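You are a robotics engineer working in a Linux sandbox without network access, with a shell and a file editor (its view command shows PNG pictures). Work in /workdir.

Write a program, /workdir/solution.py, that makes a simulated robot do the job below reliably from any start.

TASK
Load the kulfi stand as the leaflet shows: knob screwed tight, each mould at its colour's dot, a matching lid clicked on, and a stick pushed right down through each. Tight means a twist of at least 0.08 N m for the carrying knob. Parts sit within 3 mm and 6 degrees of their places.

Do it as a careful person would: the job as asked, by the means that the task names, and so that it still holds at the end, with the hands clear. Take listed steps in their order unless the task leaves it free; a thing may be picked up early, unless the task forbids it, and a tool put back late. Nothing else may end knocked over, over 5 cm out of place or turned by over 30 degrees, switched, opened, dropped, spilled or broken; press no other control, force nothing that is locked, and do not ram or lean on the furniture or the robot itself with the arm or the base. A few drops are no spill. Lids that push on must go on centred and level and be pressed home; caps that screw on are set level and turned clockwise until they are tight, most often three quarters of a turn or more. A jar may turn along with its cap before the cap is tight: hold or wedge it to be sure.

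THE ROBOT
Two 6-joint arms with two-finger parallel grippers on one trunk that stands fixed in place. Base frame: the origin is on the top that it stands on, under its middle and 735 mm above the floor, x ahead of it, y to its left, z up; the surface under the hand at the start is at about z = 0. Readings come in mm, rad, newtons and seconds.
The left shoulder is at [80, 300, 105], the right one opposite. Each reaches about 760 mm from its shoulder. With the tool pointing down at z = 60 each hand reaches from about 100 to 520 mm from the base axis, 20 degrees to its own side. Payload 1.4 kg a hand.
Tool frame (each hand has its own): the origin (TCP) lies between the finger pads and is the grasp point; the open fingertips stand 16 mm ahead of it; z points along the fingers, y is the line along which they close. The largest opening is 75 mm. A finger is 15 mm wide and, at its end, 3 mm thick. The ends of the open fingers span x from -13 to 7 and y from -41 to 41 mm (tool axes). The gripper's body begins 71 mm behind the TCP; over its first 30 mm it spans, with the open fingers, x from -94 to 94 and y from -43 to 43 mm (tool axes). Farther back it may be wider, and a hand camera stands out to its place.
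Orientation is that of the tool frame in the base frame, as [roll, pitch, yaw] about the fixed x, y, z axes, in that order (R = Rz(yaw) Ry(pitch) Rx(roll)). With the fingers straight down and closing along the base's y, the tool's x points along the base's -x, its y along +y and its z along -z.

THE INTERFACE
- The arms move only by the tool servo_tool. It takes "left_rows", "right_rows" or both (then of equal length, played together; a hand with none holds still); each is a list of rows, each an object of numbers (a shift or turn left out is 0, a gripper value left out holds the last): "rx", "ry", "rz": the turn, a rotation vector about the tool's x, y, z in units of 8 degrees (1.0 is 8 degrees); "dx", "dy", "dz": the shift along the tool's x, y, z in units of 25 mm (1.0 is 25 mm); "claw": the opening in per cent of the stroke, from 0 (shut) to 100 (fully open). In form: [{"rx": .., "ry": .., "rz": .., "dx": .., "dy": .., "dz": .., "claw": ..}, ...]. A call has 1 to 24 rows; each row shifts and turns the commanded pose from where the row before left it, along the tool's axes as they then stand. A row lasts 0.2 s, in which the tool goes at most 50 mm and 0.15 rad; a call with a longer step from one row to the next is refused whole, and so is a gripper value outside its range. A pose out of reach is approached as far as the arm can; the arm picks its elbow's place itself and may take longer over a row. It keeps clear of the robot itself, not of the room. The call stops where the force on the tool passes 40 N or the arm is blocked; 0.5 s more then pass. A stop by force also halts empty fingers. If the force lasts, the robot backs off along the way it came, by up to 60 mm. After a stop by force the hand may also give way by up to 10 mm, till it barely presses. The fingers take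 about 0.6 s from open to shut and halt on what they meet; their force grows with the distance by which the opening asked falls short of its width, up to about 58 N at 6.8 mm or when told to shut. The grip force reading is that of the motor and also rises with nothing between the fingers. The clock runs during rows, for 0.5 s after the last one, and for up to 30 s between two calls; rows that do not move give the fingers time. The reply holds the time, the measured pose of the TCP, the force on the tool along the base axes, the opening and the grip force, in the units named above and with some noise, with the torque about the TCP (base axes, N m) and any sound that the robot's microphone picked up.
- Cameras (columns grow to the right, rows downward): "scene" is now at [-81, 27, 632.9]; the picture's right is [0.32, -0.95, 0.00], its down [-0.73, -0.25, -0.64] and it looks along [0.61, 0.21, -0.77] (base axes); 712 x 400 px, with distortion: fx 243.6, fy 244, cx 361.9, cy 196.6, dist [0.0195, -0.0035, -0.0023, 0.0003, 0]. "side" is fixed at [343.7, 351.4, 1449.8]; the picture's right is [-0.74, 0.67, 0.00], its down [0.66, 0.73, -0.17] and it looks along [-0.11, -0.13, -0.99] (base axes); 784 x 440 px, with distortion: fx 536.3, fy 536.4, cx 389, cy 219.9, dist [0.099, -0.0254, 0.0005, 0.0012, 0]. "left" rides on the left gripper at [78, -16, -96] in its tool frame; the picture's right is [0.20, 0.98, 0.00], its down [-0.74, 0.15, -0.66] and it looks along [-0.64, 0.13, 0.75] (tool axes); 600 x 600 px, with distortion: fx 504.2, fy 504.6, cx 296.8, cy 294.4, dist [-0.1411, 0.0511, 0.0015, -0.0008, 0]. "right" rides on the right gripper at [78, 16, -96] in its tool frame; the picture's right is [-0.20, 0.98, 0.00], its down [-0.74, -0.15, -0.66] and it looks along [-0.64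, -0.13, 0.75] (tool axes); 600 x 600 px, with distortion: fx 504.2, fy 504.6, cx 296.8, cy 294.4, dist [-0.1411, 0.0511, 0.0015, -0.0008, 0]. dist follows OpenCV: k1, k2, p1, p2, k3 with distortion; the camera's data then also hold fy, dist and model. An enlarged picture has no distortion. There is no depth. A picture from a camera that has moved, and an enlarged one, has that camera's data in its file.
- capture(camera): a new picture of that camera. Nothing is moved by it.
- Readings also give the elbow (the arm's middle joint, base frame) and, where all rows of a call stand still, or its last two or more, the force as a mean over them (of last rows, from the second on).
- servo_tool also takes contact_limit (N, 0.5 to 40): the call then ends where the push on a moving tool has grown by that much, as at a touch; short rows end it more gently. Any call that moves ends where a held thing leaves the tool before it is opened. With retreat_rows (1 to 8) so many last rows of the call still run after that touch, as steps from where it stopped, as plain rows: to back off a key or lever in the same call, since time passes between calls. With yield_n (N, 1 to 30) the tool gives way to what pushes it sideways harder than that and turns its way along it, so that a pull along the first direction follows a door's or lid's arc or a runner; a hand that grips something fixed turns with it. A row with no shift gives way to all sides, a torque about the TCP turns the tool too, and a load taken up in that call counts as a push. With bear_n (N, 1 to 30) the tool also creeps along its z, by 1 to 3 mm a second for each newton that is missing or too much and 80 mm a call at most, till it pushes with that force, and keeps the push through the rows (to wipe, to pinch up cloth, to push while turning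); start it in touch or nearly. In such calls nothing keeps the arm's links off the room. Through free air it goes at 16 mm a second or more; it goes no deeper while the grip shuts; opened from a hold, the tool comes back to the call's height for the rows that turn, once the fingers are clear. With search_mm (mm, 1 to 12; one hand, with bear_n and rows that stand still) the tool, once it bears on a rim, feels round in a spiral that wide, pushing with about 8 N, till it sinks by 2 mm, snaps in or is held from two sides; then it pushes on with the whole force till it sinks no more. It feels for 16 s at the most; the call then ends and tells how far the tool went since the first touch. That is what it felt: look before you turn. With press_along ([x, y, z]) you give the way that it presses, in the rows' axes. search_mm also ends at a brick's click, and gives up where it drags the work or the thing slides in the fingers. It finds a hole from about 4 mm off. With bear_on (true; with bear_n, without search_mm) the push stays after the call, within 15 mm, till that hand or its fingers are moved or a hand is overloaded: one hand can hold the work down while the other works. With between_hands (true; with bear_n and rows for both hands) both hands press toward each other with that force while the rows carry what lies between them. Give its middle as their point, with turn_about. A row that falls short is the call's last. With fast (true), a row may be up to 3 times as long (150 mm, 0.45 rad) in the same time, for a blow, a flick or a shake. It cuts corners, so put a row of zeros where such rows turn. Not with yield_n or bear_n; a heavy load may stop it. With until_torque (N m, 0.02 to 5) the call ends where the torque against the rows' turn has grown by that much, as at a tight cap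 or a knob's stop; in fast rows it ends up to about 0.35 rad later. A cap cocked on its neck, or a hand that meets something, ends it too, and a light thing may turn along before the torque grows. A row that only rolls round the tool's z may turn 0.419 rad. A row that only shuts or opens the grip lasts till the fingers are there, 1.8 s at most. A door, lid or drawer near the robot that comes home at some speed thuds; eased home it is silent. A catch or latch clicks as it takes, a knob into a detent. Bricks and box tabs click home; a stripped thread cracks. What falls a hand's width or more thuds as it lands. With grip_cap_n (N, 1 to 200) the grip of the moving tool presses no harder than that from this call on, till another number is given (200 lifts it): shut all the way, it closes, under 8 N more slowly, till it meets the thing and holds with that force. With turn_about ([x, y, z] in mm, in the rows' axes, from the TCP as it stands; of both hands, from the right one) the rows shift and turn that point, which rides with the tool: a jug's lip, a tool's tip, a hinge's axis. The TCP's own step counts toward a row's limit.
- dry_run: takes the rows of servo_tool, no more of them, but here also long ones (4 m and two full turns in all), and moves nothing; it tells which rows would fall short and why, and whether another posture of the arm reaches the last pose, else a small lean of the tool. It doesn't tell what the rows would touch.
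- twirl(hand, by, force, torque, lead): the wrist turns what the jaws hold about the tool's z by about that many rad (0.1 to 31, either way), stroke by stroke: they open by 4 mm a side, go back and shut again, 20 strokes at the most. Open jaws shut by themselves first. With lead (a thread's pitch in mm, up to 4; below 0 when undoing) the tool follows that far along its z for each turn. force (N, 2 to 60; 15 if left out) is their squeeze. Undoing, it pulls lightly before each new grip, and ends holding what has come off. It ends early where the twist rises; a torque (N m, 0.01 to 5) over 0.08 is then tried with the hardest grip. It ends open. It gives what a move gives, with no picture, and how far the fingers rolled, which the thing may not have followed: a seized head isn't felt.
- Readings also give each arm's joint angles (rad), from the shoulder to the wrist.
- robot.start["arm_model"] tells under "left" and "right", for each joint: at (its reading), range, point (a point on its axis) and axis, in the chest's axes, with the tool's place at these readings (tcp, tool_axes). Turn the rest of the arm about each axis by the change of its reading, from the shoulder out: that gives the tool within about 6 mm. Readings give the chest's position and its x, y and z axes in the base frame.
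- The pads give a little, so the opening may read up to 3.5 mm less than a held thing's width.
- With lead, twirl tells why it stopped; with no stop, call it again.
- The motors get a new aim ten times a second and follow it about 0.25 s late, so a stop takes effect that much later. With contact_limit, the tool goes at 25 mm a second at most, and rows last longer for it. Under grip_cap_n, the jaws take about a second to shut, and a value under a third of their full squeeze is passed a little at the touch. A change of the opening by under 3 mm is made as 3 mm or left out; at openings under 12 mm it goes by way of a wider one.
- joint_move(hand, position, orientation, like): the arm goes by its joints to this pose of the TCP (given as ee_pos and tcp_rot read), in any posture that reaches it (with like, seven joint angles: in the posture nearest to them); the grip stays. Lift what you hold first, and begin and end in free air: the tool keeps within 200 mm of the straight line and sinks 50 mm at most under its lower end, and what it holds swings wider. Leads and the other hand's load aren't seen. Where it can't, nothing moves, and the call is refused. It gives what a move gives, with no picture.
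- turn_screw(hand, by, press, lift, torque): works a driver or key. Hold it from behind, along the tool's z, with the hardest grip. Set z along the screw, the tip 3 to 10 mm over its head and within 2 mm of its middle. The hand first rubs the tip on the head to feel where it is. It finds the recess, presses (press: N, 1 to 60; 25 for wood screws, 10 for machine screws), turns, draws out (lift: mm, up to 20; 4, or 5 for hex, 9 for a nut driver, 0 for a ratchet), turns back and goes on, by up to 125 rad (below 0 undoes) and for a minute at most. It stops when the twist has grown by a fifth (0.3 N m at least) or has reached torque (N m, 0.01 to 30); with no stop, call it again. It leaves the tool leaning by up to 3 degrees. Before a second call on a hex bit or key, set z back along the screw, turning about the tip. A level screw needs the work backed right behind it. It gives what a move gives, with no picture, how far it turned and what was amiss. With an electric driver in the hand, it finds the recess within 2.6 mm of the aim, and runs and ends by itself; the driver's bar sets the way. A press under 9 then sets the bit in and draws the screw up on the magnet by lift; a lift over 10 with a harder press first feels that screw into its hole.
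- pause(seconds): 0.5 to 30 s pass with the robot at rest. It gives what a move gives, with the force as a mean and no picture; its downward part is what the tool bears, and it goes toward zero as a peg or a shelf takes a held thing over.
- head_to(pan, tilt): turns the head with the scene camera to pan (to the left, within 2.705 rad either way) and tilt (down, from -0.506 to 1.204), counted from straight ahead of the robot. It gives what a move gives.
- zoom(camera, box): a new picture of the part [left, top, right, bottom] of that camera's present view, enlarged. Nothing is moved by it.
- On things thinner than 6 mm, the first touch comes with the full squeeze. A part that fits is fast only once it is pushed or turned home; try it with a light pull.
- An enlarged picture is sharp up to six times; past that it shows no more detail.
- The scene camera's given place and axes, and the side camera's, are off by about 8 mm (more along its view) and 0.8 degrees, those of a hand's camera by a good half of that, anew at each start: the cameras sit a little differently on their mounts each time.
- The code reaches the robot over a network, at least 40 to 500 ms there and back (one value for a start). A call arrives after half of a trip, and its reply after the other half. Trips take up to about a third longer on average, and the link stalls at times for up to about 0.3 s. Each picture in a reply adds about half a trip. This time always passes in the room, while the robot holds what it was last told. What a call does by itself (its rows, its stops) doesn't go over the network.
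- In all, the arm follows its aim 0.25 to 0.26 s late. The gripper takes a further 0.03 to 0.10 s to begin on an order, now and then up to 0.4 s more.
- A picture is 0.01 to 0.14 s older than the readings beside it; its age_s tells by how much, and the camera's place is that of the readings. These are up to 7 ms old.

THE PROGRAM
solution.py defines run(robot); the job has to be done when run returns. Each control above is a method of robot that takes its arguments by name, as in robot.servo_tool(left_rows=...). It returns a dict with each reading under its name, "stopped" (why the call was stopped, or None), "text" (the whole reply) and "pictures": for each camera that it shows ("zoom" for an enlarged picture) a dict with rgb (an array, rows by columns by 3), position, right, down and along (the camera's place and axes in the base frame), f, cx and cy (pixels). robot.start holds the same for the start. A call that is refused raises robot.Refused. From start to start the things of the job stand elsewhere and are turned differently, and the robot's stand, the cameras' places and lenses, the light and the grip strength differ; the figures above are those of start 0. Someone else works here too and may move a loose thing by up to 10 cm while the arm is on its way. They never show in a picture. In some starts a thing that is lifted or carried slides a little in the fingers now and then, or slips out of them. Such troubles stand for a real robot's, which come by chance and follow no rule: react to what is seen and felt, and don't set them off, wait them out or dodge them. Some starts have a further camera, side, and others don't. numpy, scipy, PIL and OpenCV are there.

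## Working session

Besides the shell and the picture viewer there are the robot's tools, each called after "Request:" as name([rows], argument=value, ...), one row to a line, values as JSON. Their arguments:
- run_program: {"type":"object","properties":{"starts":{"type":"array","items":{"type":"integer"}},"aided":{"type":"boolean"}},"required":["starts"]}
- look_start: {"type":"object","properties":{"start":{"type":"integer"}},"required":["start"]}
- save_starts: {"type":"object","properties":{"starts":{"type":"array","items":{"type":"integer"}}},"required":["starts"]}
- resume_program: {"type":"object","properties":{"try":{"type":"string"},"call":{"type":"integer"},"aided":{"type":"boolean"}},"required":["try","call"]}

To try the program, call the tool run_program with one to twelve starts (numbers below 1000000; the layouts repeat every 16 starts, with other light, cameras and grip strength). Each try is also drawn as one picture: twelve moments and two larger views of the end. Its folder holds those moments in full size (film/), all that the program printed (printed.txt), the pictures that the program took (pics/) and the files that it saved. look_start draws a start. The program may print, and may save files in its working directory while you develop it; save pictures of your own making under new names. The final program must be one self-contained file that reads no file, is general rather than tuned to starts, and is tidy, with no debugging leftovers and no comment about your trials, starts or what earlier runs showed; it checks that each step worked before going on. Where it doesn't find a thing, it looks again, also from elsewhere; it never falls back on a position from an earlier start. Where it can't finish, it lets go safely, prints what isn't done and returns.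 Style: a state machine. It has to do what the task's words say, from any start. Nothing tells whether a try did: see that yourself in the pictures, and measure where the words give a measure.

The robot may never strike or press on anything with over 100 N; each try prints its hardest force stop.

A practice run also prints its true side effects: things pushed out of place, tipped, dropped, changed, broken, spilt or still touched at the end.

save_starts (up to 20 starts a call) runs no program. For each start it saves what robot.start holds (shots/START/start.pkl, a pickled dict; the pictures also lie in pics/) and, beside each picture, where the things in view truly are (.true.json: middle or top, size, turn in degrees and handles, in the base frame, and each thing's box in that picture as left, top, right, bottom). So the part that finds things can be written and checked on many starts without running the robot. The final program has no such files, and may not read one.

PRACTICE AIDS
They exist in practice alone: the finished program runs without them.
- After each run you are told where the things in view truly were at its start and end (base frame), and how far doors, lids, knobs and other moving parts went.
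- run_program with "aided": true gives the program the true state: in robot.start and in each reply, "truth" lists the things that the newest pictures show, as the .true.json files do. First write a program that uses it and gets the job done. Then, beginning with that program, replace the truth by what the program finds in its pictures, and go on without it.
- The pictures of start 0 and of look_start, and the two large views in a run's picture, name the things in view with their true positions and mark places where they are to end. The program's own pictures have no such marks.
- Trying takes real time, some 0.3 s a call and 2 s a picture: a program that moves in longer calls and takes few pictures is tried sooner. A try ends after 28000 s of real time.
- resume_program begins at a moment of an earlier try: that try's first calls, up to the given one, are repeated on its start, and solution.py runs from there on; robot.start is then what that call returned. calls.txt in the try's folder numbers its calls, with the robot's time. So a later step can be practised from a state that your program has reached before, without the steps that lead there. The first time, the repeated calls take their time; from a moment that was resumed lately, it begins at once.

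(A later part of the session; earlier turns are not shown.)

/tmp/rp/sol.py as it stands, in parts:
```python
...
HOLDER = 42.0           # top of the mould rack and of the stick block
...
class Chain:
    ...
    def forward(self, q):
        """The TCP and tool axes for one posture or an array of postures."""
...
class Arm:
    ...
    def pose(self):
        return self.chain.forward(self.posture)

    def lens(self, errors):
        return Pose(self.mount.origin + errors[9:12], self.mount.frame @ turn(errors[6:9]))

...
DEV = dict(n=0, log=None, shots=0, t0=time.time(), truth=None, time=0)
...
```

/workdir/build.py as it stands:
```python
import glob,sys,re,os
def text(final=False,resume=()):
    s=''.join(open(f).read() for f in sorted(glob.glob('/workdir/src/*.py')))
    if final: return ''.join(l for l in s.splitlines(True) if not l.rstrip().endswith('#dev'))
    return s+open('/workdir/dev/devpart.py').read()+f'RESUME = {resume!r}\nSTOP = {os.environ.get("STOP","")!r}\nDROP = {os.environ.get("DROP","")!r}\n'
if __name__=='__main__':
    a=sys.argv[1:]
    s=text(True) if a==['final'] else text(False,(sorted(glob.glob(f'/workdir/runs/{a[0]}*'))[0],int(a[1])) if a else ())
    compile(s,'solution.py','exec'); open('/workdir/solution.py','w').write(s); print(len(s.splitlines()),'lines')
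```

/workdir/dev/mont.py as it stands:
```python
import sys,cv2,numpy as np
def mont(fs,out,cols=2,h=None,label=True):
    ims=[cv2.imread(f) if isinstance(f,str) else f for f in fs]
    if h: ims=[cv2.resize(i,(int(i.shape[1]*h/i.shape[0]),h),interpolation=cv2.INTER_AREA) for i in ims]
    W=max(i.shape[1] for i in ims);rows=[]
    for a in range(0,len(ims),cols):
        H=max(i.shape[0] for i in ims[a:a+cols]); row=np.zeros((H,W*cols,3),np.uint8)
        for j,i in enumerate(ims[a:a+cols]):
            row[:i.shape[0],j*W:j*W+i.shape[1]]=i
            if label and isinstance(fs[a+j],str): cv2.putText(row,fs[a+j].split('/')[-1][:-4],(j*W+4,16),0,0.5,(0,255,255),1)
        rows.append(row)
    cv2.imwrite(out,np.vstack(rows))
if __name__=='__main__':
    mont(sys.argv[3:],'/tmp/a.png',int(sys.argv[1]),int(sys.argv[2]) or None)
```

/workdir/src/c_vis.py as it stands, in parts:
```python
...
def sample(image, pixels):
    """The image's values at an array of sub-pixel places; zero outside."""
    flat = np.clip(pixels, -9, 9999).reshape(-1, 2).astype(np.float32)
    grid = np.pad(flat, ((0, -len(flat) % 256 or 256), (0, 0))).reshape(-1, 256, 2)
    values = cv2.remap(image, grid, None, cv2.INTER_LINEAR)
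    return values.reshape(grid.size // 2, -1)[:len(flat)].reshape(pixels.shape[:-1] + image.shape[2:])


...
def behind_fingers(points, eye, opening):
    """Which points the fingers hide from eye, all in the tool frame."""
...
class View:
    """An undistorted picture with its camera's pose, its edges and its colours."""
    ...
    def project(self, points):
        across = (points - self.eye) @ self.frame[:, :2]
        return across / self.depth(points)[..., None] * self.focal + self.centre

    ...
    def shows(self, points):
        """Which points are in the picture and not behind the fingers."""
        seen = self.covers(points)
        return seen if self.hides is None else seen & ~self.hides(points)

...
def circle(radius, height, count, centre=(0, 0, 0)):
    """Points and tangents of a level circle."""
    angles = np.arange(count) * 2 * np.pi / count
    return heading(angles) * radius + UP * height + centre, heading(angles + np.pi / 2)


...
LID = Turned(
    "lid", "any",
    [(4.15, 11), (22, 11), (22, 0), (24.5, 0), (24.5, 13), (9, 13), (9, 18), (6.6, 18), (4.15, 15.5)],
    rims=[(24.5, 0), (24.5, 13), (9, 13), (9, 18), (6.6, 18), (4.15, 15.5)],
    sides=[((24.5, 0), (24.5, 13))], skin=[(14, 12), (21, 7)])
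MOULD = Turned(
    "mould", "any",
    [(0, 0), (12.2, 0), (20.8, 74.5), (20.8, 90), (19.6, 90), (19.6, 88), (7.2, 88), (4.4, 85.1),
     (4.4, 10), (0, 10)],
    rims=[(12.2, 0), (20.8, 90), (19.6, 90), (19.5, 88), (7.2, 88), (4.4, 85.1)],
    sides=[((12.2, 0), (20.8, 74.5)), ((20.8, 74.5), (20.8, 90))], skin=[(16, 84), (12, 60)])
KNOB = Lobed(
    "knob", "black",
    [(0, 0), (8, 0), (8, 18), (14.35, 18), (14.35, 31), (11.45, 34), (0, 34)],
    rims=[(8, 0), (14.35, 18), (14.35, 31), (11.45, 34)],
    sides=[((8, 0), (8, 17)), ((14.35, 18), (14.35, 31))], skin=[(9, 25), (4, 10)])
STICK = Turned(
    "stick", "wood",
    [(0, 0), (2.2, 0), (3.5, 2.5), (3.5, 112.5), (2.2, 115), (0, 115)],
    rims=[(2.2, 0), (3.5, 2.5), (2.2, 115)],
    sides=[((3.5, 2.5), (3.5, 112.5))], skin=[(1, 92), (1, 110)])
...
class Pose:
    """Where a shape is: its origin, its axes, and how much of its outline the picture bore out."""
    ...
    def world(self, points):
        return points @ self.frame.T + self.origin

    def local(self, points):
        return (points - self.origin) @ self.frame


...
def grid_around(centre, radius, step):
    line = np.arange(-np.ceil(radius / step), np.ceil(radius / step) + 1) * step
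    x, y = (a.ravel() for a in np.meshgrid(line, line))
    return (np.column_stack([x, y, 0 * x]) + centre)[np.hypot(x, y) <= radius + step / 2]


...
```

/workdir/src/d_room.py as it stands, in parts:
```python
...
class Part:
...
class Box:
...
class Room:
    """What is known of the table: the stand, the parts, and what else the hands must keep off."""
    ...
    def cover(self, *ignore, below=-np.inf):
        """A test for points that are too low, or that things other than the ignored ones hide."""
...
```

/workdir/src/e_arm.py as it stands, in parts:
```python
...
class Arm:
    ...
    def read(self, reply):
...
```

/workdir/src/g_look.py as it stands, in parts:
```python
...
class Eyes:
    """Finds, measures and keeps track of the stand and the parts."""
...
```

```bash
cd /workdir && cat dev/devpart.py; cat dev/t6.py | head -30; cat dev/views.py; cat dev/ed.py; for r in runs/017*; do echo $r; tail -2 $r/log.txt | cut -c1-200; done
```

```text
# ================================================================ dev only
import os, pickle, time, traceback, glob
np.set_printoptions(precision=2, suppress=True, linewidth=200, legacy='1.25')
DEV = dict(n=0, log=None, shots=0, t0=time.time(), truth=None, time=0)
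def LOG(*a):
    if DEV['log'] is None: DEV['log'] = open('log.txt', 'w')
    print('%d|%.0f' % (DEV['n'], DEV['time']), *[round(float(x), 2) if isinstance(x, (float, np.floating)) else x for x in a], file=DEV['log'], flush=True)
def SHOW(view, items, text, hidden=None, guess=None):
    sh, po = items[0]
    if po is None: LOG('see', text, None); return
    LOG('see', text, 'sup', po.support, po.origin, 'lean', lean(po.axis) / DEG, *(('d', po.world(sh.middle) - guess.world(sh.middle)) if guess else ()))
    if not DEV.get('draw'): return
    im = view.rgb[..., ::-1].copy()
    P, T = visible_outline(view, sh, po, hidden)
    for u in view.project(P): cv2.circle(im, (int(u[0] * 16), int(u[1] * 16)), 16, (255, 0, 0) if sh.name in ('mould', 'lid') else (0, 0, 255), -1, cv2.LINE_AA, 4)
    cv2.putText(im, '%d %s %.2f' % (DEV['n'], text, po.support), (4, 20), 0, 0.7, (0, 255, 255), 2)
    DEV['shots'] += 1; os.makedirs('fits', exist_ok=True); cv2.imwrite('fits/%04d_%03d.jpg' % (DEV['n'], DEV['shots'] % 1000), im)
def TRUTH(job):
    pickle.dump([(s[0].hand if hasattr(s[0],"hand") else "head", s[1], "stand" if s[2] is STAND else (str(s[2]), s[2].shape.height, s[2].pose.origin.copy()), s[3], s[4]) for s in job.eyes.calibration.sightings], open("sight.pkl", "wb"))
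    T = list(DEV.get('alltruth', {}).values())
    for p in job.room.parts:
        c = p.pose.world(p.shape.middle); t = min(T, key=lambda t: np.linalg.norm(c - t['centre']), default=None)
        LOG('part', str(p), c, 'lean', lean(p.pose.axis) / DEG, 'err', c - t['centre'] if t and np.linalg.norm(c - t['centre']) < 30 else None)
class Recorder:
    """Logs calls; replays the first `upto` calls of an earlier try from its record."""
    def __init__(self, robot, source=None, upto=0):
        self.robot, self.source, self.upto, self.old = robot, source, upto, []
        if source:
            f = open(source + '/rec.pkl', 'rb')
            while True:
                try: self.old.append(pickle.load(f))
                except Exception: break
        self.out = open('rec.pkl', 'wb'); self.Refused = getattr(robot, 'Refused', RuntimeError)
        self.start = self.keep('start', {}, self.recall(0) if source else robot.start)
        DEV['truth'] = self.start.get('truth')
    def recall(self, n):
        name, kw, r = self.old[n]; r = dict(r); pics = {}
        for k, p in r.get('pictures', {}).items():
            f = p['file'] if os.path.isabs(p['file']) else self.source + '/' + p['file']
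            if k == 'zoom' and not os.path.isabs(p['file']):
                later = sum('zoom' in o[2].get('pictures', {}) and not os.path.isabs(o[2]['pictures']['zoom']['file']) for o in self.old[n:])
                f = sorted(glob.glob(self.source + '/pics/*_zoom.png'), key=lambda f: int(os.path.basename(f).split('_')[0]))[-later]
            pics[k] = dict(p, rgb=cv2.imread(f)[..., ::-1].copy(), file=f)
        return dict(r, pictures=pics)
    def keep(self, name, kw, r):
        lean_r = dict(r, pictures={k: dict({a: b for a, b in p.items() if a != 'rgb'}, file=p.get('file') or 'pics/%03d_%s.png' % (DEV['n'], k)) for k, p in (r.get('pictures') or {}).items()})
        pickle.dump((name, kw, lean_r), self.out); self.out.flush(); return r
    def __getattr__(self, name):
        def call(**kw):
            DEV['n'] += 1
            if DEV['n'] <= self.upto:
                if DEV['n'] >= len(self.old) or self.old[DEV['n']][0] != name: raise SystemExit('replay ends at %d (%s)' % (DEV['n'], name))
                r = self.recall(DEV['n'])
            else: r = getattr(self.robot, name)(**kw)
            DEV['time'] = r.get('time', DEV['time'])
            if name != 'zoom':
                h = 'left' if 'left_rows' in kw or kw.get('hand') == 'left' else 'right'
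                extra = [l for l in r['text'].split('\n') if l and not l.startswith(('left_', 'right_', 'time:', 'chest', 'head pan', 'truth', 'left joints allow', 'right joints allow'))]
                LOG('  ', name[:5], h[0], len(kw.get(h + '_rows', ())), {k: v for k, v in kw.items() if 'rows' not in k} or '', r.get(h + '_ee_pos'), 'F', r.get(h + '_ft_force'), 'T', r.get(h + '_wrist_torque'), 'o', r.get(h + '_opening'), r.get(h + '_grasp_force'), (r.get('stopped') or '')[:70], ' '.join(extra)[:300])
            for t in r.get('truth') or ():
                key = (t['name'], tuple(t['centre']), t.get('tilt'), t.get('turned', t.get('turn', t.get('yaw'))) if 'knob' in t['name'] else '')
                if key not in DEV.setdefault('known', set()) and DEV['n'] > 12: LOG('     truth', *key)
                DEV['known'].add(key); DEV.setdefault('alltruth', {})[key[:2]] = t
            return self.keep(name, kw, r)
        return call
_run = run
def run(robot):
    try: _run(Recorder(robot, *RESUME))
    except Exception: LOG(traceback.format_exc()); print(traceback.format_exc()[-500:])
    LOG('END real', time.time() - DEV['t0'], 'cpu', time.process_time())
exec(open('/workdir/dev/lib.py').read())
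class R: pass
OUT=pickle.load(open('/workdir/dev/t5.pkl','rb'))
def flex(a,q):
    J=a.chain.joints(q); tcp,fr=a.chain.forward(q); com=tcp+fr@np.array([-40,0,-110.]); u=heading(q[...,0]); r=lambda p,i:((p-J[...,i,:])*u).sum(-1)
    g=np.zeros(q.shape); mid=(J[...,1,:]+J[...,2,:])/2
    g[...,1]=(1.3*r(com,0)+1.2*r(mid,0)+.5*r(J[...,1,:],0))/600; g[...,2]=(1.3*r(com,1)+1.2*r(mid,1))/500; g[...,3]=r(com,2)/100
    g[...,4]=((com-J[...,3,:])*np.cross(UP,u)).sum(-1)/100
    return g
for useflex in (0,1):
 for s,S in OUT.items():
  st=pickle.load(open(f'/workdir/runs/005_start{s}/data.pkl','rb'))['start']; rb=R(); rb.start=st
  for h in ('left','right'):
    a=Arm(rb,h,None); L=[x for x in S if x[0]==h]; q=np.array([x[1] for x in L]); seen=np.array([x[4] for x in L]); AX=np.array([x[5] for x in L]); kind=np.array([x[2] for x in L])
    P=np.array([x[3] if x[3] is not None else [0,0,0] for x in L],float); G=flex(a,q); isS=kind=='stand'
    def res(x,raw=False):
        e=x[:12]*Arm.SPREAD; eye,fr=a.camera(q+G*np.r_[0,x[19:23],0]*DEG*useflex,e); W=P.copy(); W[isS]=x[12:15]
        sc=np.where(isS|(kind=='mould'),1+x[16]/100,np.where(kind=='lid',1+x[17]/100,1+x[18]/100))
        off=np.einsum('ni,nij->nj',W-eye,fr)-seen*sc[:,None]*[1,1,1+x[23]/100]; u=unit(seen); d=(off*u).sum(1); lat=off-d[:,None]*u
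        tw=Rotation.from_matrix(fr[isS]@AX[isS]@turn(UP*x[15]*DEG).T).as_rotvec()/DEG if isS.any() else np.zeros((0,3))
        if raw: return lat,d,tw
        return np.r_[x[:12],lat.ravel()/0.35,d/1.5,tw.ravel()/0.15,x[16:19]/[.5,.1,3],x[23]/2,x[19:23]/1.5,(x[12:16]-[287,-190,62,30])/100]
    x=least_squares(res,np.r_[np.zeros(12),287,-190,62,30,np.zeros(8)],loss='soft_l1').x; lat,d,tw=res(x,True)
    print(s,h,'off',x[:6]*2,'rot',x[6:9]*.4,'sh',x[9:12]*4,'stand',x[12:16] if h=='right' else '','scale',x[16:19],'f',round(x[23],2),'flex',x[19:23],'| lat %.2f d %.2f tw'%(lat.std(),d.std()),tw.std(0) if h=='right' else '')
    if not useflex and h=='left' and s!=15:
        for p in np.unique(P,axis=0):
            m=(P==p).all(1); print('    ',p,'lat',np.linalg.norm(lat[m],axis=1),'d',d[m])
# montage of the zoom pictures of given calls: views.py RUN COLS HEIGHT call...
import sys,subprocess,glob,os,pickle
run=sorted(glob.glob(f'/workdir/runs/{sys.argv[1]}*'))[0]; f=open(run+'/rec.pkl','rb'); old=[]
while True:
    try: old.append(pickle.load(f))
    except Exception: break
pics=sorted(glob.glob(run+'/pics/*_zoom.png'),key=lambda f:int(os.path.basename(f).split('_')[0])); out=[]
for n in map(int,sys.argv[4:]):
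    p=old[n][2]['pictures']['zoom']['file']
    if not os.path.isabs(p): p=pics[-sum('zoom' in o[2].get('pictures',{}) and not os.path.isabs(o[2]['pictures']['zoom']['file']) for o in old[n:])]
    out.append(p)
subprocess.run(['python3','/workdir/dev/mont.py',sys.argv[2],sys.argv[3]]+out)
def ed(f,*pairs):
    p='/workdir/'+f; s=open(p).read()
    for a,b in zip(pairs[::2],pairs[1::2]):
        assert s.count(a)==1,(s.count(a),a)
        s=s.replace(a,b)
    open(p,'w').write(s)
def between(f,a,b,new):
    p='/workdir/'+f; s=open(p).read(); i=s.index(a); j=s.index(b,i) if b else len(s)
    open(p,'w').write(s[:i]+new+s[j:])
runs/017_start0
67|89 calib n 45 rms 0.58 stand [ 286.54 -138.74   63.  ] [-0.   0.6 -0.9  0.6  0.6  0.1 -0.5  0.4  0.2  0.6 -2.2  4.8  0.5  1.  -0.2] [-0.  -0.4  0.2 -0.3  1.7  1.8  0.   0.6  0.3  4.9  1.7 -2.4  2.8
67|89 END real 99.99 cpu 12.99
runs/017_start1
64|93 calib n 46 rms 0.8 stand [ 279.45 -144.09   63.  ] [ -0.9   0.9  -1.6  -2.3   0.5   0.5   0.   -0.1   0.2  -3.9  -2.3   7.1 -12.    0.5  -0.1] [-0.  -0.3  0.6  3.3 -1.4  0.8 -0.  -0.3 -0.3 -0.8 
64|93 END real 106.69 cpu 14.41
runs/017_start10
70|95 calib n 61 rms 0.66 stand [ 280.61 -187.39   63.  ] [-0.1  1.2 -1.3  1.8  1.  -1.1  0.1  0.1  0.6 -0.8 -0.2  4.9 -0.1  0.9  0.4] [ 0.  -0.  -0.1  0.6  0.7 -2.6  0.4 -0.4  0.  -3.8 -3.8  0.1 -1.4
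70|95 END real 103.96 cpu 16.11
runs/017_start13
71|89 calib n 65 rms 0.58 stand [ 278.37 -185.82   63.  ] [ 0.1  0.6 -0.   2.9  1.2 -5.5 -0.   0.6  0.1  2.8 -0.1 -4.3  5.3 -0.8  1.4] [  0.2  -0.2  -0.5  -1.9   0.5  -2.3   0.    0.1  -0.3  -0.7   5.
71|89 END real 107.05 cpu 16.78
runs/017_start14
71|116 calib n 63 rms 0.67 stand [ 279.48 -187.09   63.  ] [-0.5  0.7 -0.2  3.5  1.9  0.1 -0.   0.3  0.7 -0.2 -3.9  0.2  6.9  1.4 -0.1] [ 0.1 -0.2  0.3  2.5  1.7 -0.5 -0.1 -0.3 -0.1  0.8 -0.8  1.4  7.
71|116 END real 115.35 cpu 16.57
runs/017_start3
70|108 calib n 57 rms 1.04 stand [ 277.36 -190.58   63.  ] [ -0.1   1.5  -1.    2.9  -1.    1.3  -0.2  -0.1   0.3 -10.    2.6   4.4   4.9   3.2   0.1] [ -0.2  -0.2  -0.3  -1.2   0.6  -2.    0.1  -0.  
70|108 END real 121.49 cpu 17.84
runs/017_start5
71|97 calib n 55 rms 0.76 stand [ 278.01 -191.9    63.  ] [-0.9  1.3 -1.4  0.6  1.9  4.3  0.2  0.3  0.5  0.9  4.2  1.5 -4.2  1.7  0.1] [ 0.4  0.  -0.5  0.1 -2.1 -3.1  0.5 -0.4  0.1  0.1  3.   2.1 -8.2
71|97 END real 111.11 cpu 17.7
runs/017_start8
67|81 calib n 47 rms 0.82 stand [ 282.23 -143.43   63.  ] [-0.8  1.1 -1.6 -0.4  1.9  4.4  0.1  0.   0.3 -2.5  2.3  3.7 -7.5  0.2  0. ] [ 0.5 -0.3 -0.1 -0.9 -1.7  2.4  0.4 -0.1 -0.  -1.2  2.2  4.4 -6. 
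67|81 END real 97.72 cpu 14.62
```

```bash
cd /workdir && ls start0/pics runs/017_start0 runs/017_start0/pics | head -80; cat dev/lib.py | head; cat dev/mont.py; cat start0/pics/000_side.true.json 2>/dev/null | head -c 600
```

```text
runs/017_start0:
calls.txt
film
film.png
log.txt
pics
printed.txt
rec.pkl
solution.py

runs/017_start0/pics:
000_left.json
000_left.png
000_right.json
000_right.png
000_scene.json
000_scene.png
000_side.json
000_side.png
007_zoom.json
007_zoom.png
008_zoom.json
008_zoom.png
009_zoom.json
009_zoom.png
013_zoom.json
013_zoom.png
014_zoom.json
014_zoom.png
015_zoom.json
015_zoom.png
016_zoom.json
016_zoom.png
019_zoom.json
019_zoom.png
021_zoom.json
021_zoom.png
024_zoom.json
024_zoom.png
026_zoom.json
026_zoom.png
029_zoom.json
029_zoom.png
031_zoom.json
031_zoom.png
035_zoom.json
035_zoom.png
038_zoom.json
038_zoom.png
041_zoom.json
041_zoom.png
043_zoom.json
043_zoom.png
044_zoom.json
044_zoom.png
047_zoom.json
047_zoom.png
048_zoom.json
048_zoom.png
050_zoom.json
050_zoom.png
051_zoom.json
051_zoom.png
054_zoom.json
054_zoom.png
055_zoom.json
055_zoom.png
057_zoom.json
057_zoom.png
058_zoom.json
058_zoom.png
061_zoom.json
061_zoom.png
062_zoom.json
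062_zoom.png
066_zoom.json
066_zoom.png
067_zoom.json
067_zoom.png
069_zoom.json
import sys,pickle,glob,json,time,os
sys.path.insert(0,'/workdir/dev')
for f in sorted(glob.glob('/workdir/src/*.py')): exec(compile(open(f).read(),f,'exec'))
from mont import mont
np.set_printoptions(precision=2,suppress=True,linewidth=160)
def overlay(view,items,hidden=None,size=None,text=None):
    im=view.rgb[...,::-1].copy()
    for shape,pose in items:
        P,T=visible_outline(view,shape,pose,hidden)
        for u in view.project(P): cv2.circle(im,(int(u[0]*16),int(u[1]*16)),16,(0,0,255) if shape.name!='mould' else (255,0,0),-1,cv2.LINE_AA,4)
import sys,cv2,numpy as np
def mont(fs,out,cols=2,h=None,label=True):
    ims=[cv2.imread(f) if isinstance(f,str) else f for f in fs]
    if h: ims=[cv2.resize(i,(int(i.shape[1]*h/i.shape[0]),h),interpolation=cv2.INTER_AREA) for i in ims]
    W=max(i.shape[1] for i in ims);rows=[]
    for a in range(0,len(ims),cols):
        H=max(i.shape[0] for i in ims[a:a+cols]); row=np.zeros((H,W*cols,3),np.uint8)
        for j,i in enumerate(ims[a:a+cols]):
            row[:i.shape[0],j*W:j*W+i.shape[1]]=i
            if label and isinstance(fs[a+j],str): cv2.putText(row,fs[a+j].split('/')[-1][:-4],(j*W+4,16),0,0.5,(0,255,255),1)
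        rows.append(row)
    cv2.imwrite(out,np.vstack(rows))
if __name__=='__main__':
    mont(sys.argv[3:],'/tmp/a.png',int(sys.argv[1]),int(sys.argv[2]) or None)
```

View /workdir/start0/pics/000_scene.png

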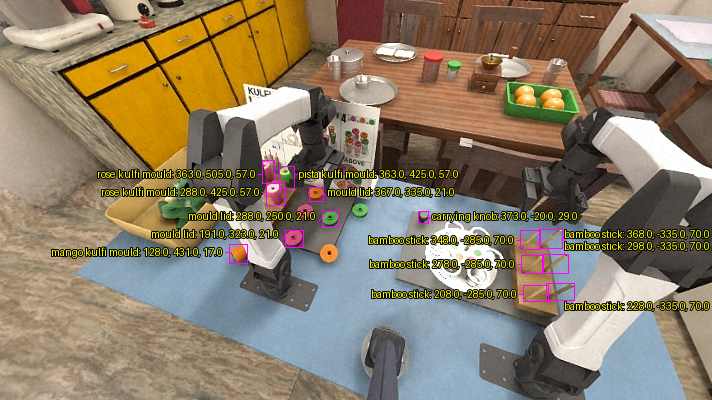

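```bash
cd /workdir && cat > dev/v1.py <<'EOF'
# cache job state + views of a census run
import sys,os,glob,types,pickle,shutil
sys.path.insert(0,'/workdir'); os.environ['STOP']='census'
import build, numpy as np
run=sys.argv[1]; src=sorted(glob.glob(f'/workdir/runs/{run}*'))[0]
d='/tmp/rp_'+run; shutil.rmtree(d,ignore_errors=True); os.makedirs(d); os.chdir(d)
s=build.text(False,(src,10**6)); m=types.ModuleType('sol'); sys.modules['sol']=m
exec(compile(s,'sol.py','exec'),m.__dict__)
class Dead:
    Refused=RuntimeError
m.run(Dead())
job,views=m.DEV['job'],m.DEV['views']
out=dict(stand=(job.room.stand.origin,job.room.stand.frame),parts=[(p.shape.name,p.colour,p.pose.origin,p.pose.frame,p.lost) for p in job.room.parts],
  holders=[(b.low,b.high) for b in job.room.holders],leaflet=job.room.leaflet,basket=job.room.basket,bare=job.room.bare,truth=list(m.DEV['alltruth'].values()),views=[])
for v in views:
    cam,state=v.source; tool=None
    if isinstance(cam,m.Arm):
        tcp,fr=cam.chain.forward(state+cam.errors[:6]); tool=(tcp,fr,cam.lens(cam.errors).origin,75.)
    out['views'].append(dict(pic=dict(rgb=v.rgb,f=v.focal,cx=v.centre[0],cy=v.centre[1]),eye=v.eye,frame=v.frame,tool=tool))
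os.makedirs('/workdir/cache',exist_ok=True); pickle.dump(out,open(f'/workdir/cache/{run}.pkl','wb'))
print(run,len(views),len(out['parts']),len(out['truth']))
EOF
time (printf '%s\n' 017_start0 017_start1 017_start3 017_start5 017_start8 017_start10 017_start13 017_start14 | xargs -P2 -n1 python3 dev/v1.py)
```

```text
017_start0 15 9 16
017_start1 14 10 16
017_start3 16 12 16
017_start5 16 11 17
017_start8 15 9 16
017_start10 16 12 16
017_start13 16 13 17
017_start14 16 13 17
real	1m13.601s
user	2m20.500s
sys	0m2.369s
```

```bash
cd /workdir && cat > dev/v2.py <<'EOF'
exec(open('/workdir/dev/lib.py').read())
DEV={}
def LOG(*a): pass
def SHOW(*a,**k): pass
SH={s.name:s for s in (LID,MOULD,KNOB,STICK)}
def load(run):
    D=pickle.load(open(f'/workdir/cache/{run}.pkl','rb')); room=Room(); room.stand=Pose(*D['stand'])
    room.parts=[Part(SH[n],c,Pose(o,f),lost=l) for n,c,o,f,l in D['parts']]
    room.holders=[Box(*b) for b in D['holders']]; room.leaflet,room.basket,room.bare=D['leaflet'],D['basket'],D['bare']
    views=[]
    for v in D['views']:
        hides=None
        if v['tool']:
            tcp,fr,lens,op=v['tool']; hides=(lambda tool,lens,op:lambda p:behind_fingers(tool.local(p),lens,op))(Pose(tcp,fr),lens,op)
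        views.append(View(v['pic'],v['eye'],v['frame'],hides))
    eyes=Eyes.__new__(Eyes); eyes.room=room
    return room,eyes,views,D['truth']
RUNS=['017_start%d'%s for s in (0,1,3,5,8,10,13,14)]
EOF
cat > dev/v3.py <<'EOF'
exec(open('/workdir/dev/v2.py').read())
room,eyes,views,T=load(sys.argv[1])
mont([v.rgb[...,::-1] for v in views],'/tmp/a.png',4,300)
for p in room.parts: print(p,p.pose.origin,p.lost)
for t in T: print(t['name'],t['centre'],t.get('tilt'))
EOF
python3 dev/v3.py 017_start0; ls shots | head -30; ls shots/0 shots/0/pics
```

```text
green lid [356.75 179.35  -0.2 ] False
pink lid [192.67 326.23  12.09] False
orange lid [369.42 339.95  11.16] False
pink lid [289.96 338.8   12.38] False
green lid [290.43 253.65  12.1 ] False
pink mould [290.33 428.91  12.2 ] False
green mould [366.43 431.18  10.34] False
green mould [290.06 510.09  11.87] False
knob [377.31 -17.13  11.44] False
pista kulfi mould [288.0, 505.0, 57.0] 0
bamboo stick [208.0, -285.0, 70.0] 0
mango kulfi mould [128.0, 431.0, 17.0] 83
bamboo stick [278.0, -285.0, 70.0] 0
rose kulfi mould [363.0, 505.0, 57.0] 0
bamboo stick [348.0, -285.0, 70.0] 0
pista kulfi mould [363.0, 425.0, 57.0] 0
bamboo stick [228.0, -335.0, 70.0] 0
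mango kulfi mould [213.0, 505.0, 57.0] 0
bamboo stick [298.0, -335.0, 70.0] 0
rose kulfi mould [288.0, 425.0, 57.0] 0
bamboo stick [368.0, -335.0, 70.0] 0
carrying knob [373.0, -20.0, 29.0] 0
mould lid [288.0, 250.0, 21.0] 0
mould lid [367.0, 335.0, 21.0] 0
mould lid [191.0, 323.0, 21.0] 0
0
1
10
11
12
13
14
15
2
3
4
5
6
7
8
9
shots/0:
pics
start.pkl

shots/0/pics:
000_left.json
000_left.png
000_left.true.json
000_right.json
000_right.png
000_right.true.json
000_scene.json
000_scene.png
000_scene.true.json
000_side.json
000_side.png
000_side.true.json
```

View /tmp/a.png

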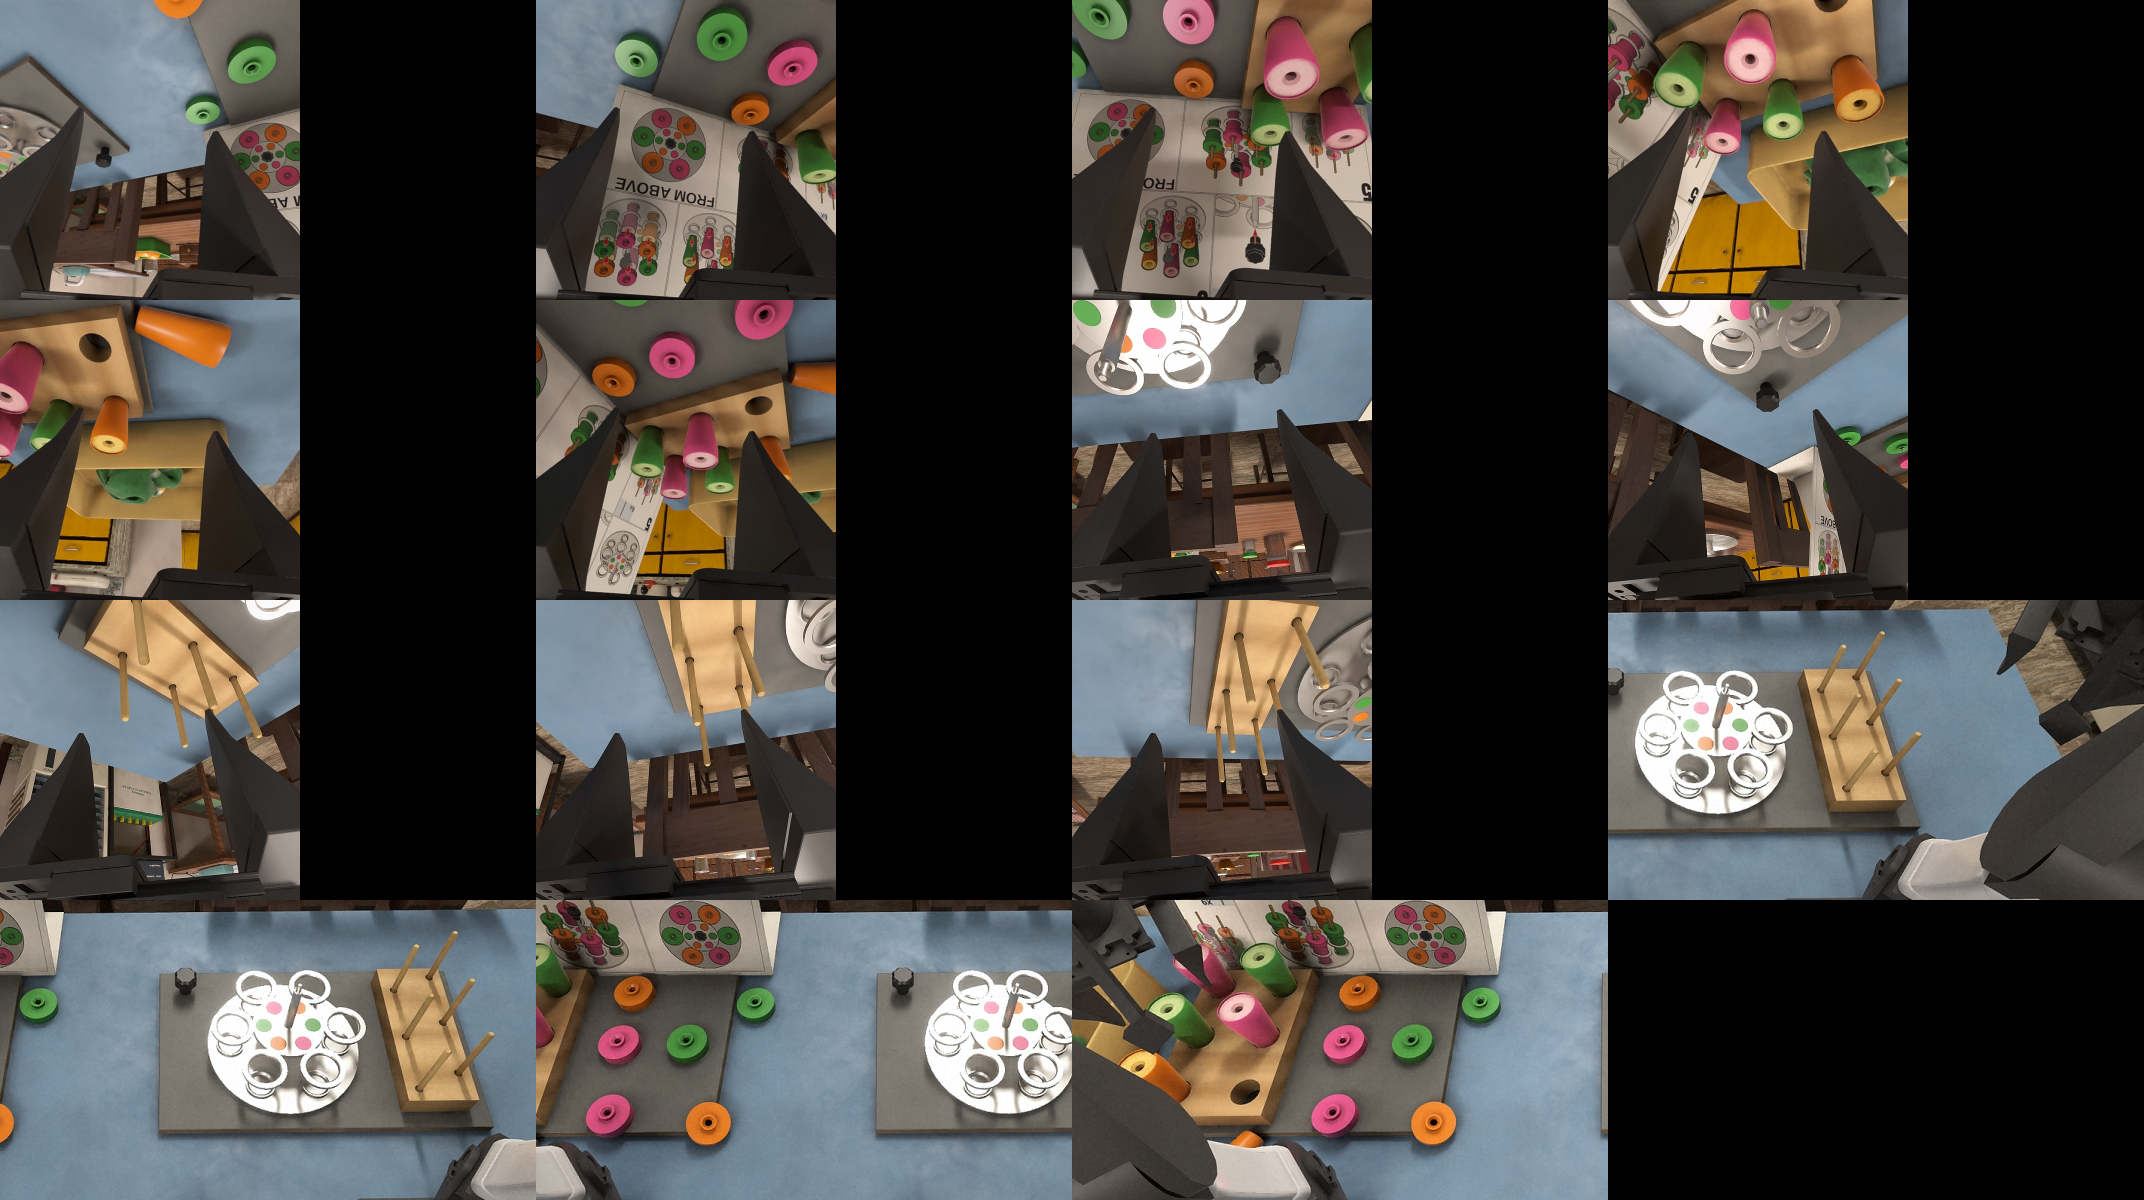

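```bash
cd /workdir && cat > dev/v4.py <<'EOF'
exec(open('/workdir/dev/v2.py').read())
rows=[]
for run in RUNS:
    room,eyes,views,T=load(run); S={}
    for v in views:
        kind='head' if v.hides is None else 'hand'
        for p in room.parts:
            if p.shape is KNOB or p.lost: continue
            pts=p.pose.world(p.shape.skin if p.shape is LID else np.vstack([circle(r,h,12)[0] for r,h in ((18,60),(20,80))]))
            if p.shape is MOULD: pts=pts[((v.eye-pts)[:,:2]*(pts-p.pose.origin)[:,:2]).sum(1)>0.5*18*np.linalg.norm((v.eye-pts)[:,:2],axis=1)]
            if not len(pts): continue
            ok=v.shows(pts)&~room.cover(p)(pts,v.eye)
            if ok.sum()<3: continue
            u=v.project(pts[ok]); h,s,val=[np.median(sample(a,u)) for a in ((v.hue+60)%360-60,v.saturation,v.value)]
            if s*val>0.05 or val>0.6: S.setdefault((p.colour,p.shape.name,kind),[]).append((h,s,val))
        if room.holders:
            b=room.holders[0]; pts=grid_around(np.r_[(b.low+b.high)[:2]/2,HOLDER],50,8); ok=v.shows(pts)&~room.cover(b)(pts,v.eye)
            if ok.sum()>10:
                u=v.project(pts[ok]); S.setdefault(('wood','',kind),[]).append([np.median(sample(a,u)) for a in (v.hue,v.saturation,v.value)])
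    print(run,[str(p) for p in room.parts if p.lost])
    for k in sorted(S):
        a=np.array(S[k]); 
        if k[0] in('orange','wood'): print('  ',k,len(a),'hue',a[:,0].min().round(),a[:,0].max().round(),'sat',a[:,1].min().round(2),a[:,1].max().round(2),'val',a[:,2].min().round(2),a[:,2].max().round(2))
        rows+= [(k,x) for x in a]
for k in sorted({r[0] for r in rows}):
    a=np.array([r[1] for r in rows if r[0]==k]); print(k,len(a),*[np.percentile(a[:,i],[2,10,50,90,98]) for i in range(3)])
EOF
python3 dev/v4.py
```

```text
017_start0 []
   ('orange', 'lid', 'hand') 3 hue 24.0 26.0 sat 0.8 0.88 val 0.63 0.65
   ('orange', 'lid', 'head') 2 hue 26.0 26.0 sat 0.87 0.89 val 0.68 0.77
   ('wood', '', 'hand') 5 hue 29.0 30.0 sat 0.56 0.59 val 0.36 0.48
   ('wood', '', 'head') 2 hue 29.0 30.0 sat 0.56 0.59 val 0.32 0.45
017_start1 []
   ('orange', 'lid', 'hand') 3 hue 24.0 26.0 sat 0.78 0.86 val 0.71 0.74
   ('orange', 'lid', 'head') 4 hue 25.0 26.0 sat 0.86 0.89 val 0.62 0.82
   ('orange', 'mould', 'hand') 1 hue 25.0 25.0 sat 0.86 0.86 val 0.66 0.66
   ('orange', 'mould', 'head') 1 hue 24.0 24.0 sat 0.87 0.87 val 0.62 0.62
   ('wood', '', 'hand') 4 hue 30.0 31.0 sat 0.51 0.53 val 0.47 0.61
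   ('wood', '', 'head') 2 hue 26.0 29.0 sat 0.56 0.58 val 0.31 0.45
017_start3 []
   ('orange', 'lid', 'hand') 7 hue 23.0 29.0 sat 0.35 0.84 val 0.71 1.0
   ('orange', 'lid', 'head') 5 hue 26.0 29.0 sat 0.79 0.85 val 0.65 0.9
   ('orange', 'mould', 'hand') 3 hue 24.0 27.0 sat 0.84 0.92 val 0.63 0.85
   ('orange', 'mould', 'head') 3 hue 25.0 25.0 sat 0.83 0.85 val 0.6 0.64
   ('wood', '', 'hand') 4 hue 29.0 32.0 sat 0.5 0.54 val 0.55 0.66
   ('wood', '', 'head') 2 hue 32.0 32.0 sat 0.51 0.53 val 0.49 0.55
017_start5 []
   ('orange', 'lid', 'hand') 6 hue 23.0 26.0 sat 0.52 0.86 val 0.74 1.0
   ('orange', 'lid', 'head') 5 hue 25.0 27.0 sat 0.77 0.85 val 0.78 0.96
   ('orange', 'mould', 'hand') 2 hue 23.0 24.0 sat 0.82 0.87 val 0.6 0.61
   ('orange', 'mould', 'head') 2 hue 24.0 24.0 sat 0.84 0.84 val 0.65 0.69
   ('wood', '', 'hand') 6 hue 29.0 31.0 sat 0.52 0.56 val 0.42 0.65
   ('wood', '', 'head') 2 hue 28.0 29.0 sat 0.54 0.54 val 0.56 0.57
017_start8 []
   ('orange', 'lid', 'hand') 3 hue 24.0 26.0 sat 0.73 0.86 val 0.79 0.88
   ('orange', 'lid', 'head') 2 hue 26.0 27.0 sat 0.86 0.87 val 0.7 0.79
   ('orange', 'mould', 'hand') 2 hue 25.0 25.0 sat 0.83 0.85 val 0.65 0.76
   ('orange', 'mould', 'head') 1 hue 25.0 25.0 sat 0.84 0.84 val 0.71 0.71
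   ('wood', '', 'hand') 4 hue 32.0 33.0 sat 0.52 0.54 val 0.54 0.67
   ('wood', '', 'head') 1 hue 33.0 33.0 sat 0.56 0.56 val 0.42 0.42
017_start10 []
   ('orange', 'lid', 'hand') 7 hue 22.0 37.0 sat 0.29 0.86 val 0.65 1.0
   ('orange', 'lid', 'head') 5 hue 26.0 28.0 sat 0.76 0.86 val 0.67 0.92
   ('orange', 'mould', 'hand') 2 hue 24.0 24.0 sat 0.83 0.88 val 0.58 0.63
   ('orange', 'mould', 'head') 2 hue 24.0 25.0 sat 0.84 0.84 val 0.64 0.66
   ('wood', '', 'hand') 5 hue 29.0 32.0 sat 0.5 0.54 val 0.46 0.69
   ('wood', '', 'head') 2 hue 30.0 31.0 sat 0.53 0.53 val 0.5 0.53
017_start13 []
   ('orange', 'lid', 'hand') 7 hue 22.0 29.0 sat 0.46 0.86 val 0.79 0.99
   ('orange', 'lid', 'head') 5 hue 26.0 35.0 sat 0.63 0.83 val 0.92 1.0
   ('orange', 'mould', 'hand') 4 hue 22.0 25.0 sat 0.87 0.89 val 0.54 0.77
   ('orange', 'mould', 'head') 3 hue 25.0 25.0 sat 0.82 0.85 val 0.85 0.87
   ('wood', '', 'hand') 5 hue 29.0 31.0 sat 0.51 0.55 val 0.58 0.74
   ('wood', '', 'head') 2 hue 29.0 31.0 sat 0.52 0.53 val 0.71 0.71
017_start14 []
   ('orange', 'lid', 'hand') 6 hue 20.0 28.0 sat 0.54 0.83 val 0.65 0.93
   ('orange', 'lid', 'head') 5 hue 25.0 28.0 sat 0.79 0.82 val 0.65 0.92
   ('orange', 'mould', 'hand') 4 hue 23.0 27.0 sat 0.85 0.9 val 0.6 0.7
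   ('orange', 'mould', 'head') 3 hue 25.0 25.0 sat 0.8 0.82 val 0.63 0.64
   ('wood', '', 'hand') 5 hue 29.0 32.0 sat 0.45 0.5 val 0.5 0.63
   ('wood', '', 'head') 2 hue 29.0 29.0 sat 0.46 0.46 val 0.5 0.51
('green', 'lid', 'hand') 50 [102.82 105.82 109.69 116.04 117.51] [0.27 0.36 0.5  0.55 0.58] [0.46 0.49 0.57 0.76 0.9 ]
('green', 'lid', 'head') 37 [108.39 109.84 111.45 118.96 121.76] [0.47 0.5  0.53 0.56 0.57] [0.36 0.41 0.56 0.68 0.77]
('green', 'mould', 'hand') 63 [ 86.51  90.88 100.03 104.69 106.65] [0.54 0.57 0.59 0.61 0.62] [0.29 0.32 0.39 0.47 0.48]
('green', 'mould', 'head') 23 [ 97.34  99.79 102.5  107.48 110.86] [0.52 0.55 0.58 0.6  0.6 ] [0.3  0.32 0.37 0.47 0.51]
('orange', 'lid', 'hand') 42 [21.91 22.88 25.57 28.21 30.76] [0.34 0.55 0.81 0.86 0.88] [0.64 0.66 0.79 0.99 1.  ]
('orange', 'lid', 'head') 33 [24.96 25.47 26.37 28.63 34.1 ] [0.65 0.77 0.82 0.87 0.89] [0.64 0.67 0.86 0.96 1.  ]
('orange', 'mould', 'hand') 18 [22.26 22.81 24.32 25.91 27.22] [0.82 0.83 0.87 0.89 0.91] [0.56 0.59 0.65 0.76 0.83]
('orange', 'mould', 'head') 15 [23.85 23.98 24.72 25.31 25.45] [0.8  0.8  0.84 0.85 0.86] [0.61 0.62 0.64 0.85 0.87]
('pink', 'lid', 'hand') 42 [-25.75 -24.87 -19.84 -16.91 -14.95] [0.26 0.33 0.58 0.61 0.63] [0.76 0.83 0.92 1.   1.  ]
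('pink', 'lid', 'head') 30 [-28.41 -27.87 -20.84 -19.39 -19.05] [0.57 0.59 0.61 0.63 0.64] [0.73 0.77 0.81 0.99 1.  ]
('pink', 'mould', 'hand') 53 [-20.58 -18.3  -15.45 -12.33  -9.58] [0.61 0.62 0.64 0.66 0.66] [0.51 0.56 0.64 0.75 0.78]
('pink', 'mould', 'head') 21 [-22.46 -22.14 -15.97 -15.24 -15.17] [0.61 0.62 0.64 0.66 0.67] [0.48 0.5  0.6  0.75 0.82]
('wood', '', 'hand') 38 [28.8  29.06 30.59 32.26 32.54] [0.47 0.5  0.53 0.56 0.58] [0.38 0.46 0.57 0.67 0.74]
('wood', '', 'head') 15 [26.47 28.09 29.4  31.96 32.43] [0.46 0.48 0.53 0.57 0.58] [0.31 0.36 0.5  0.66 0.71]
```

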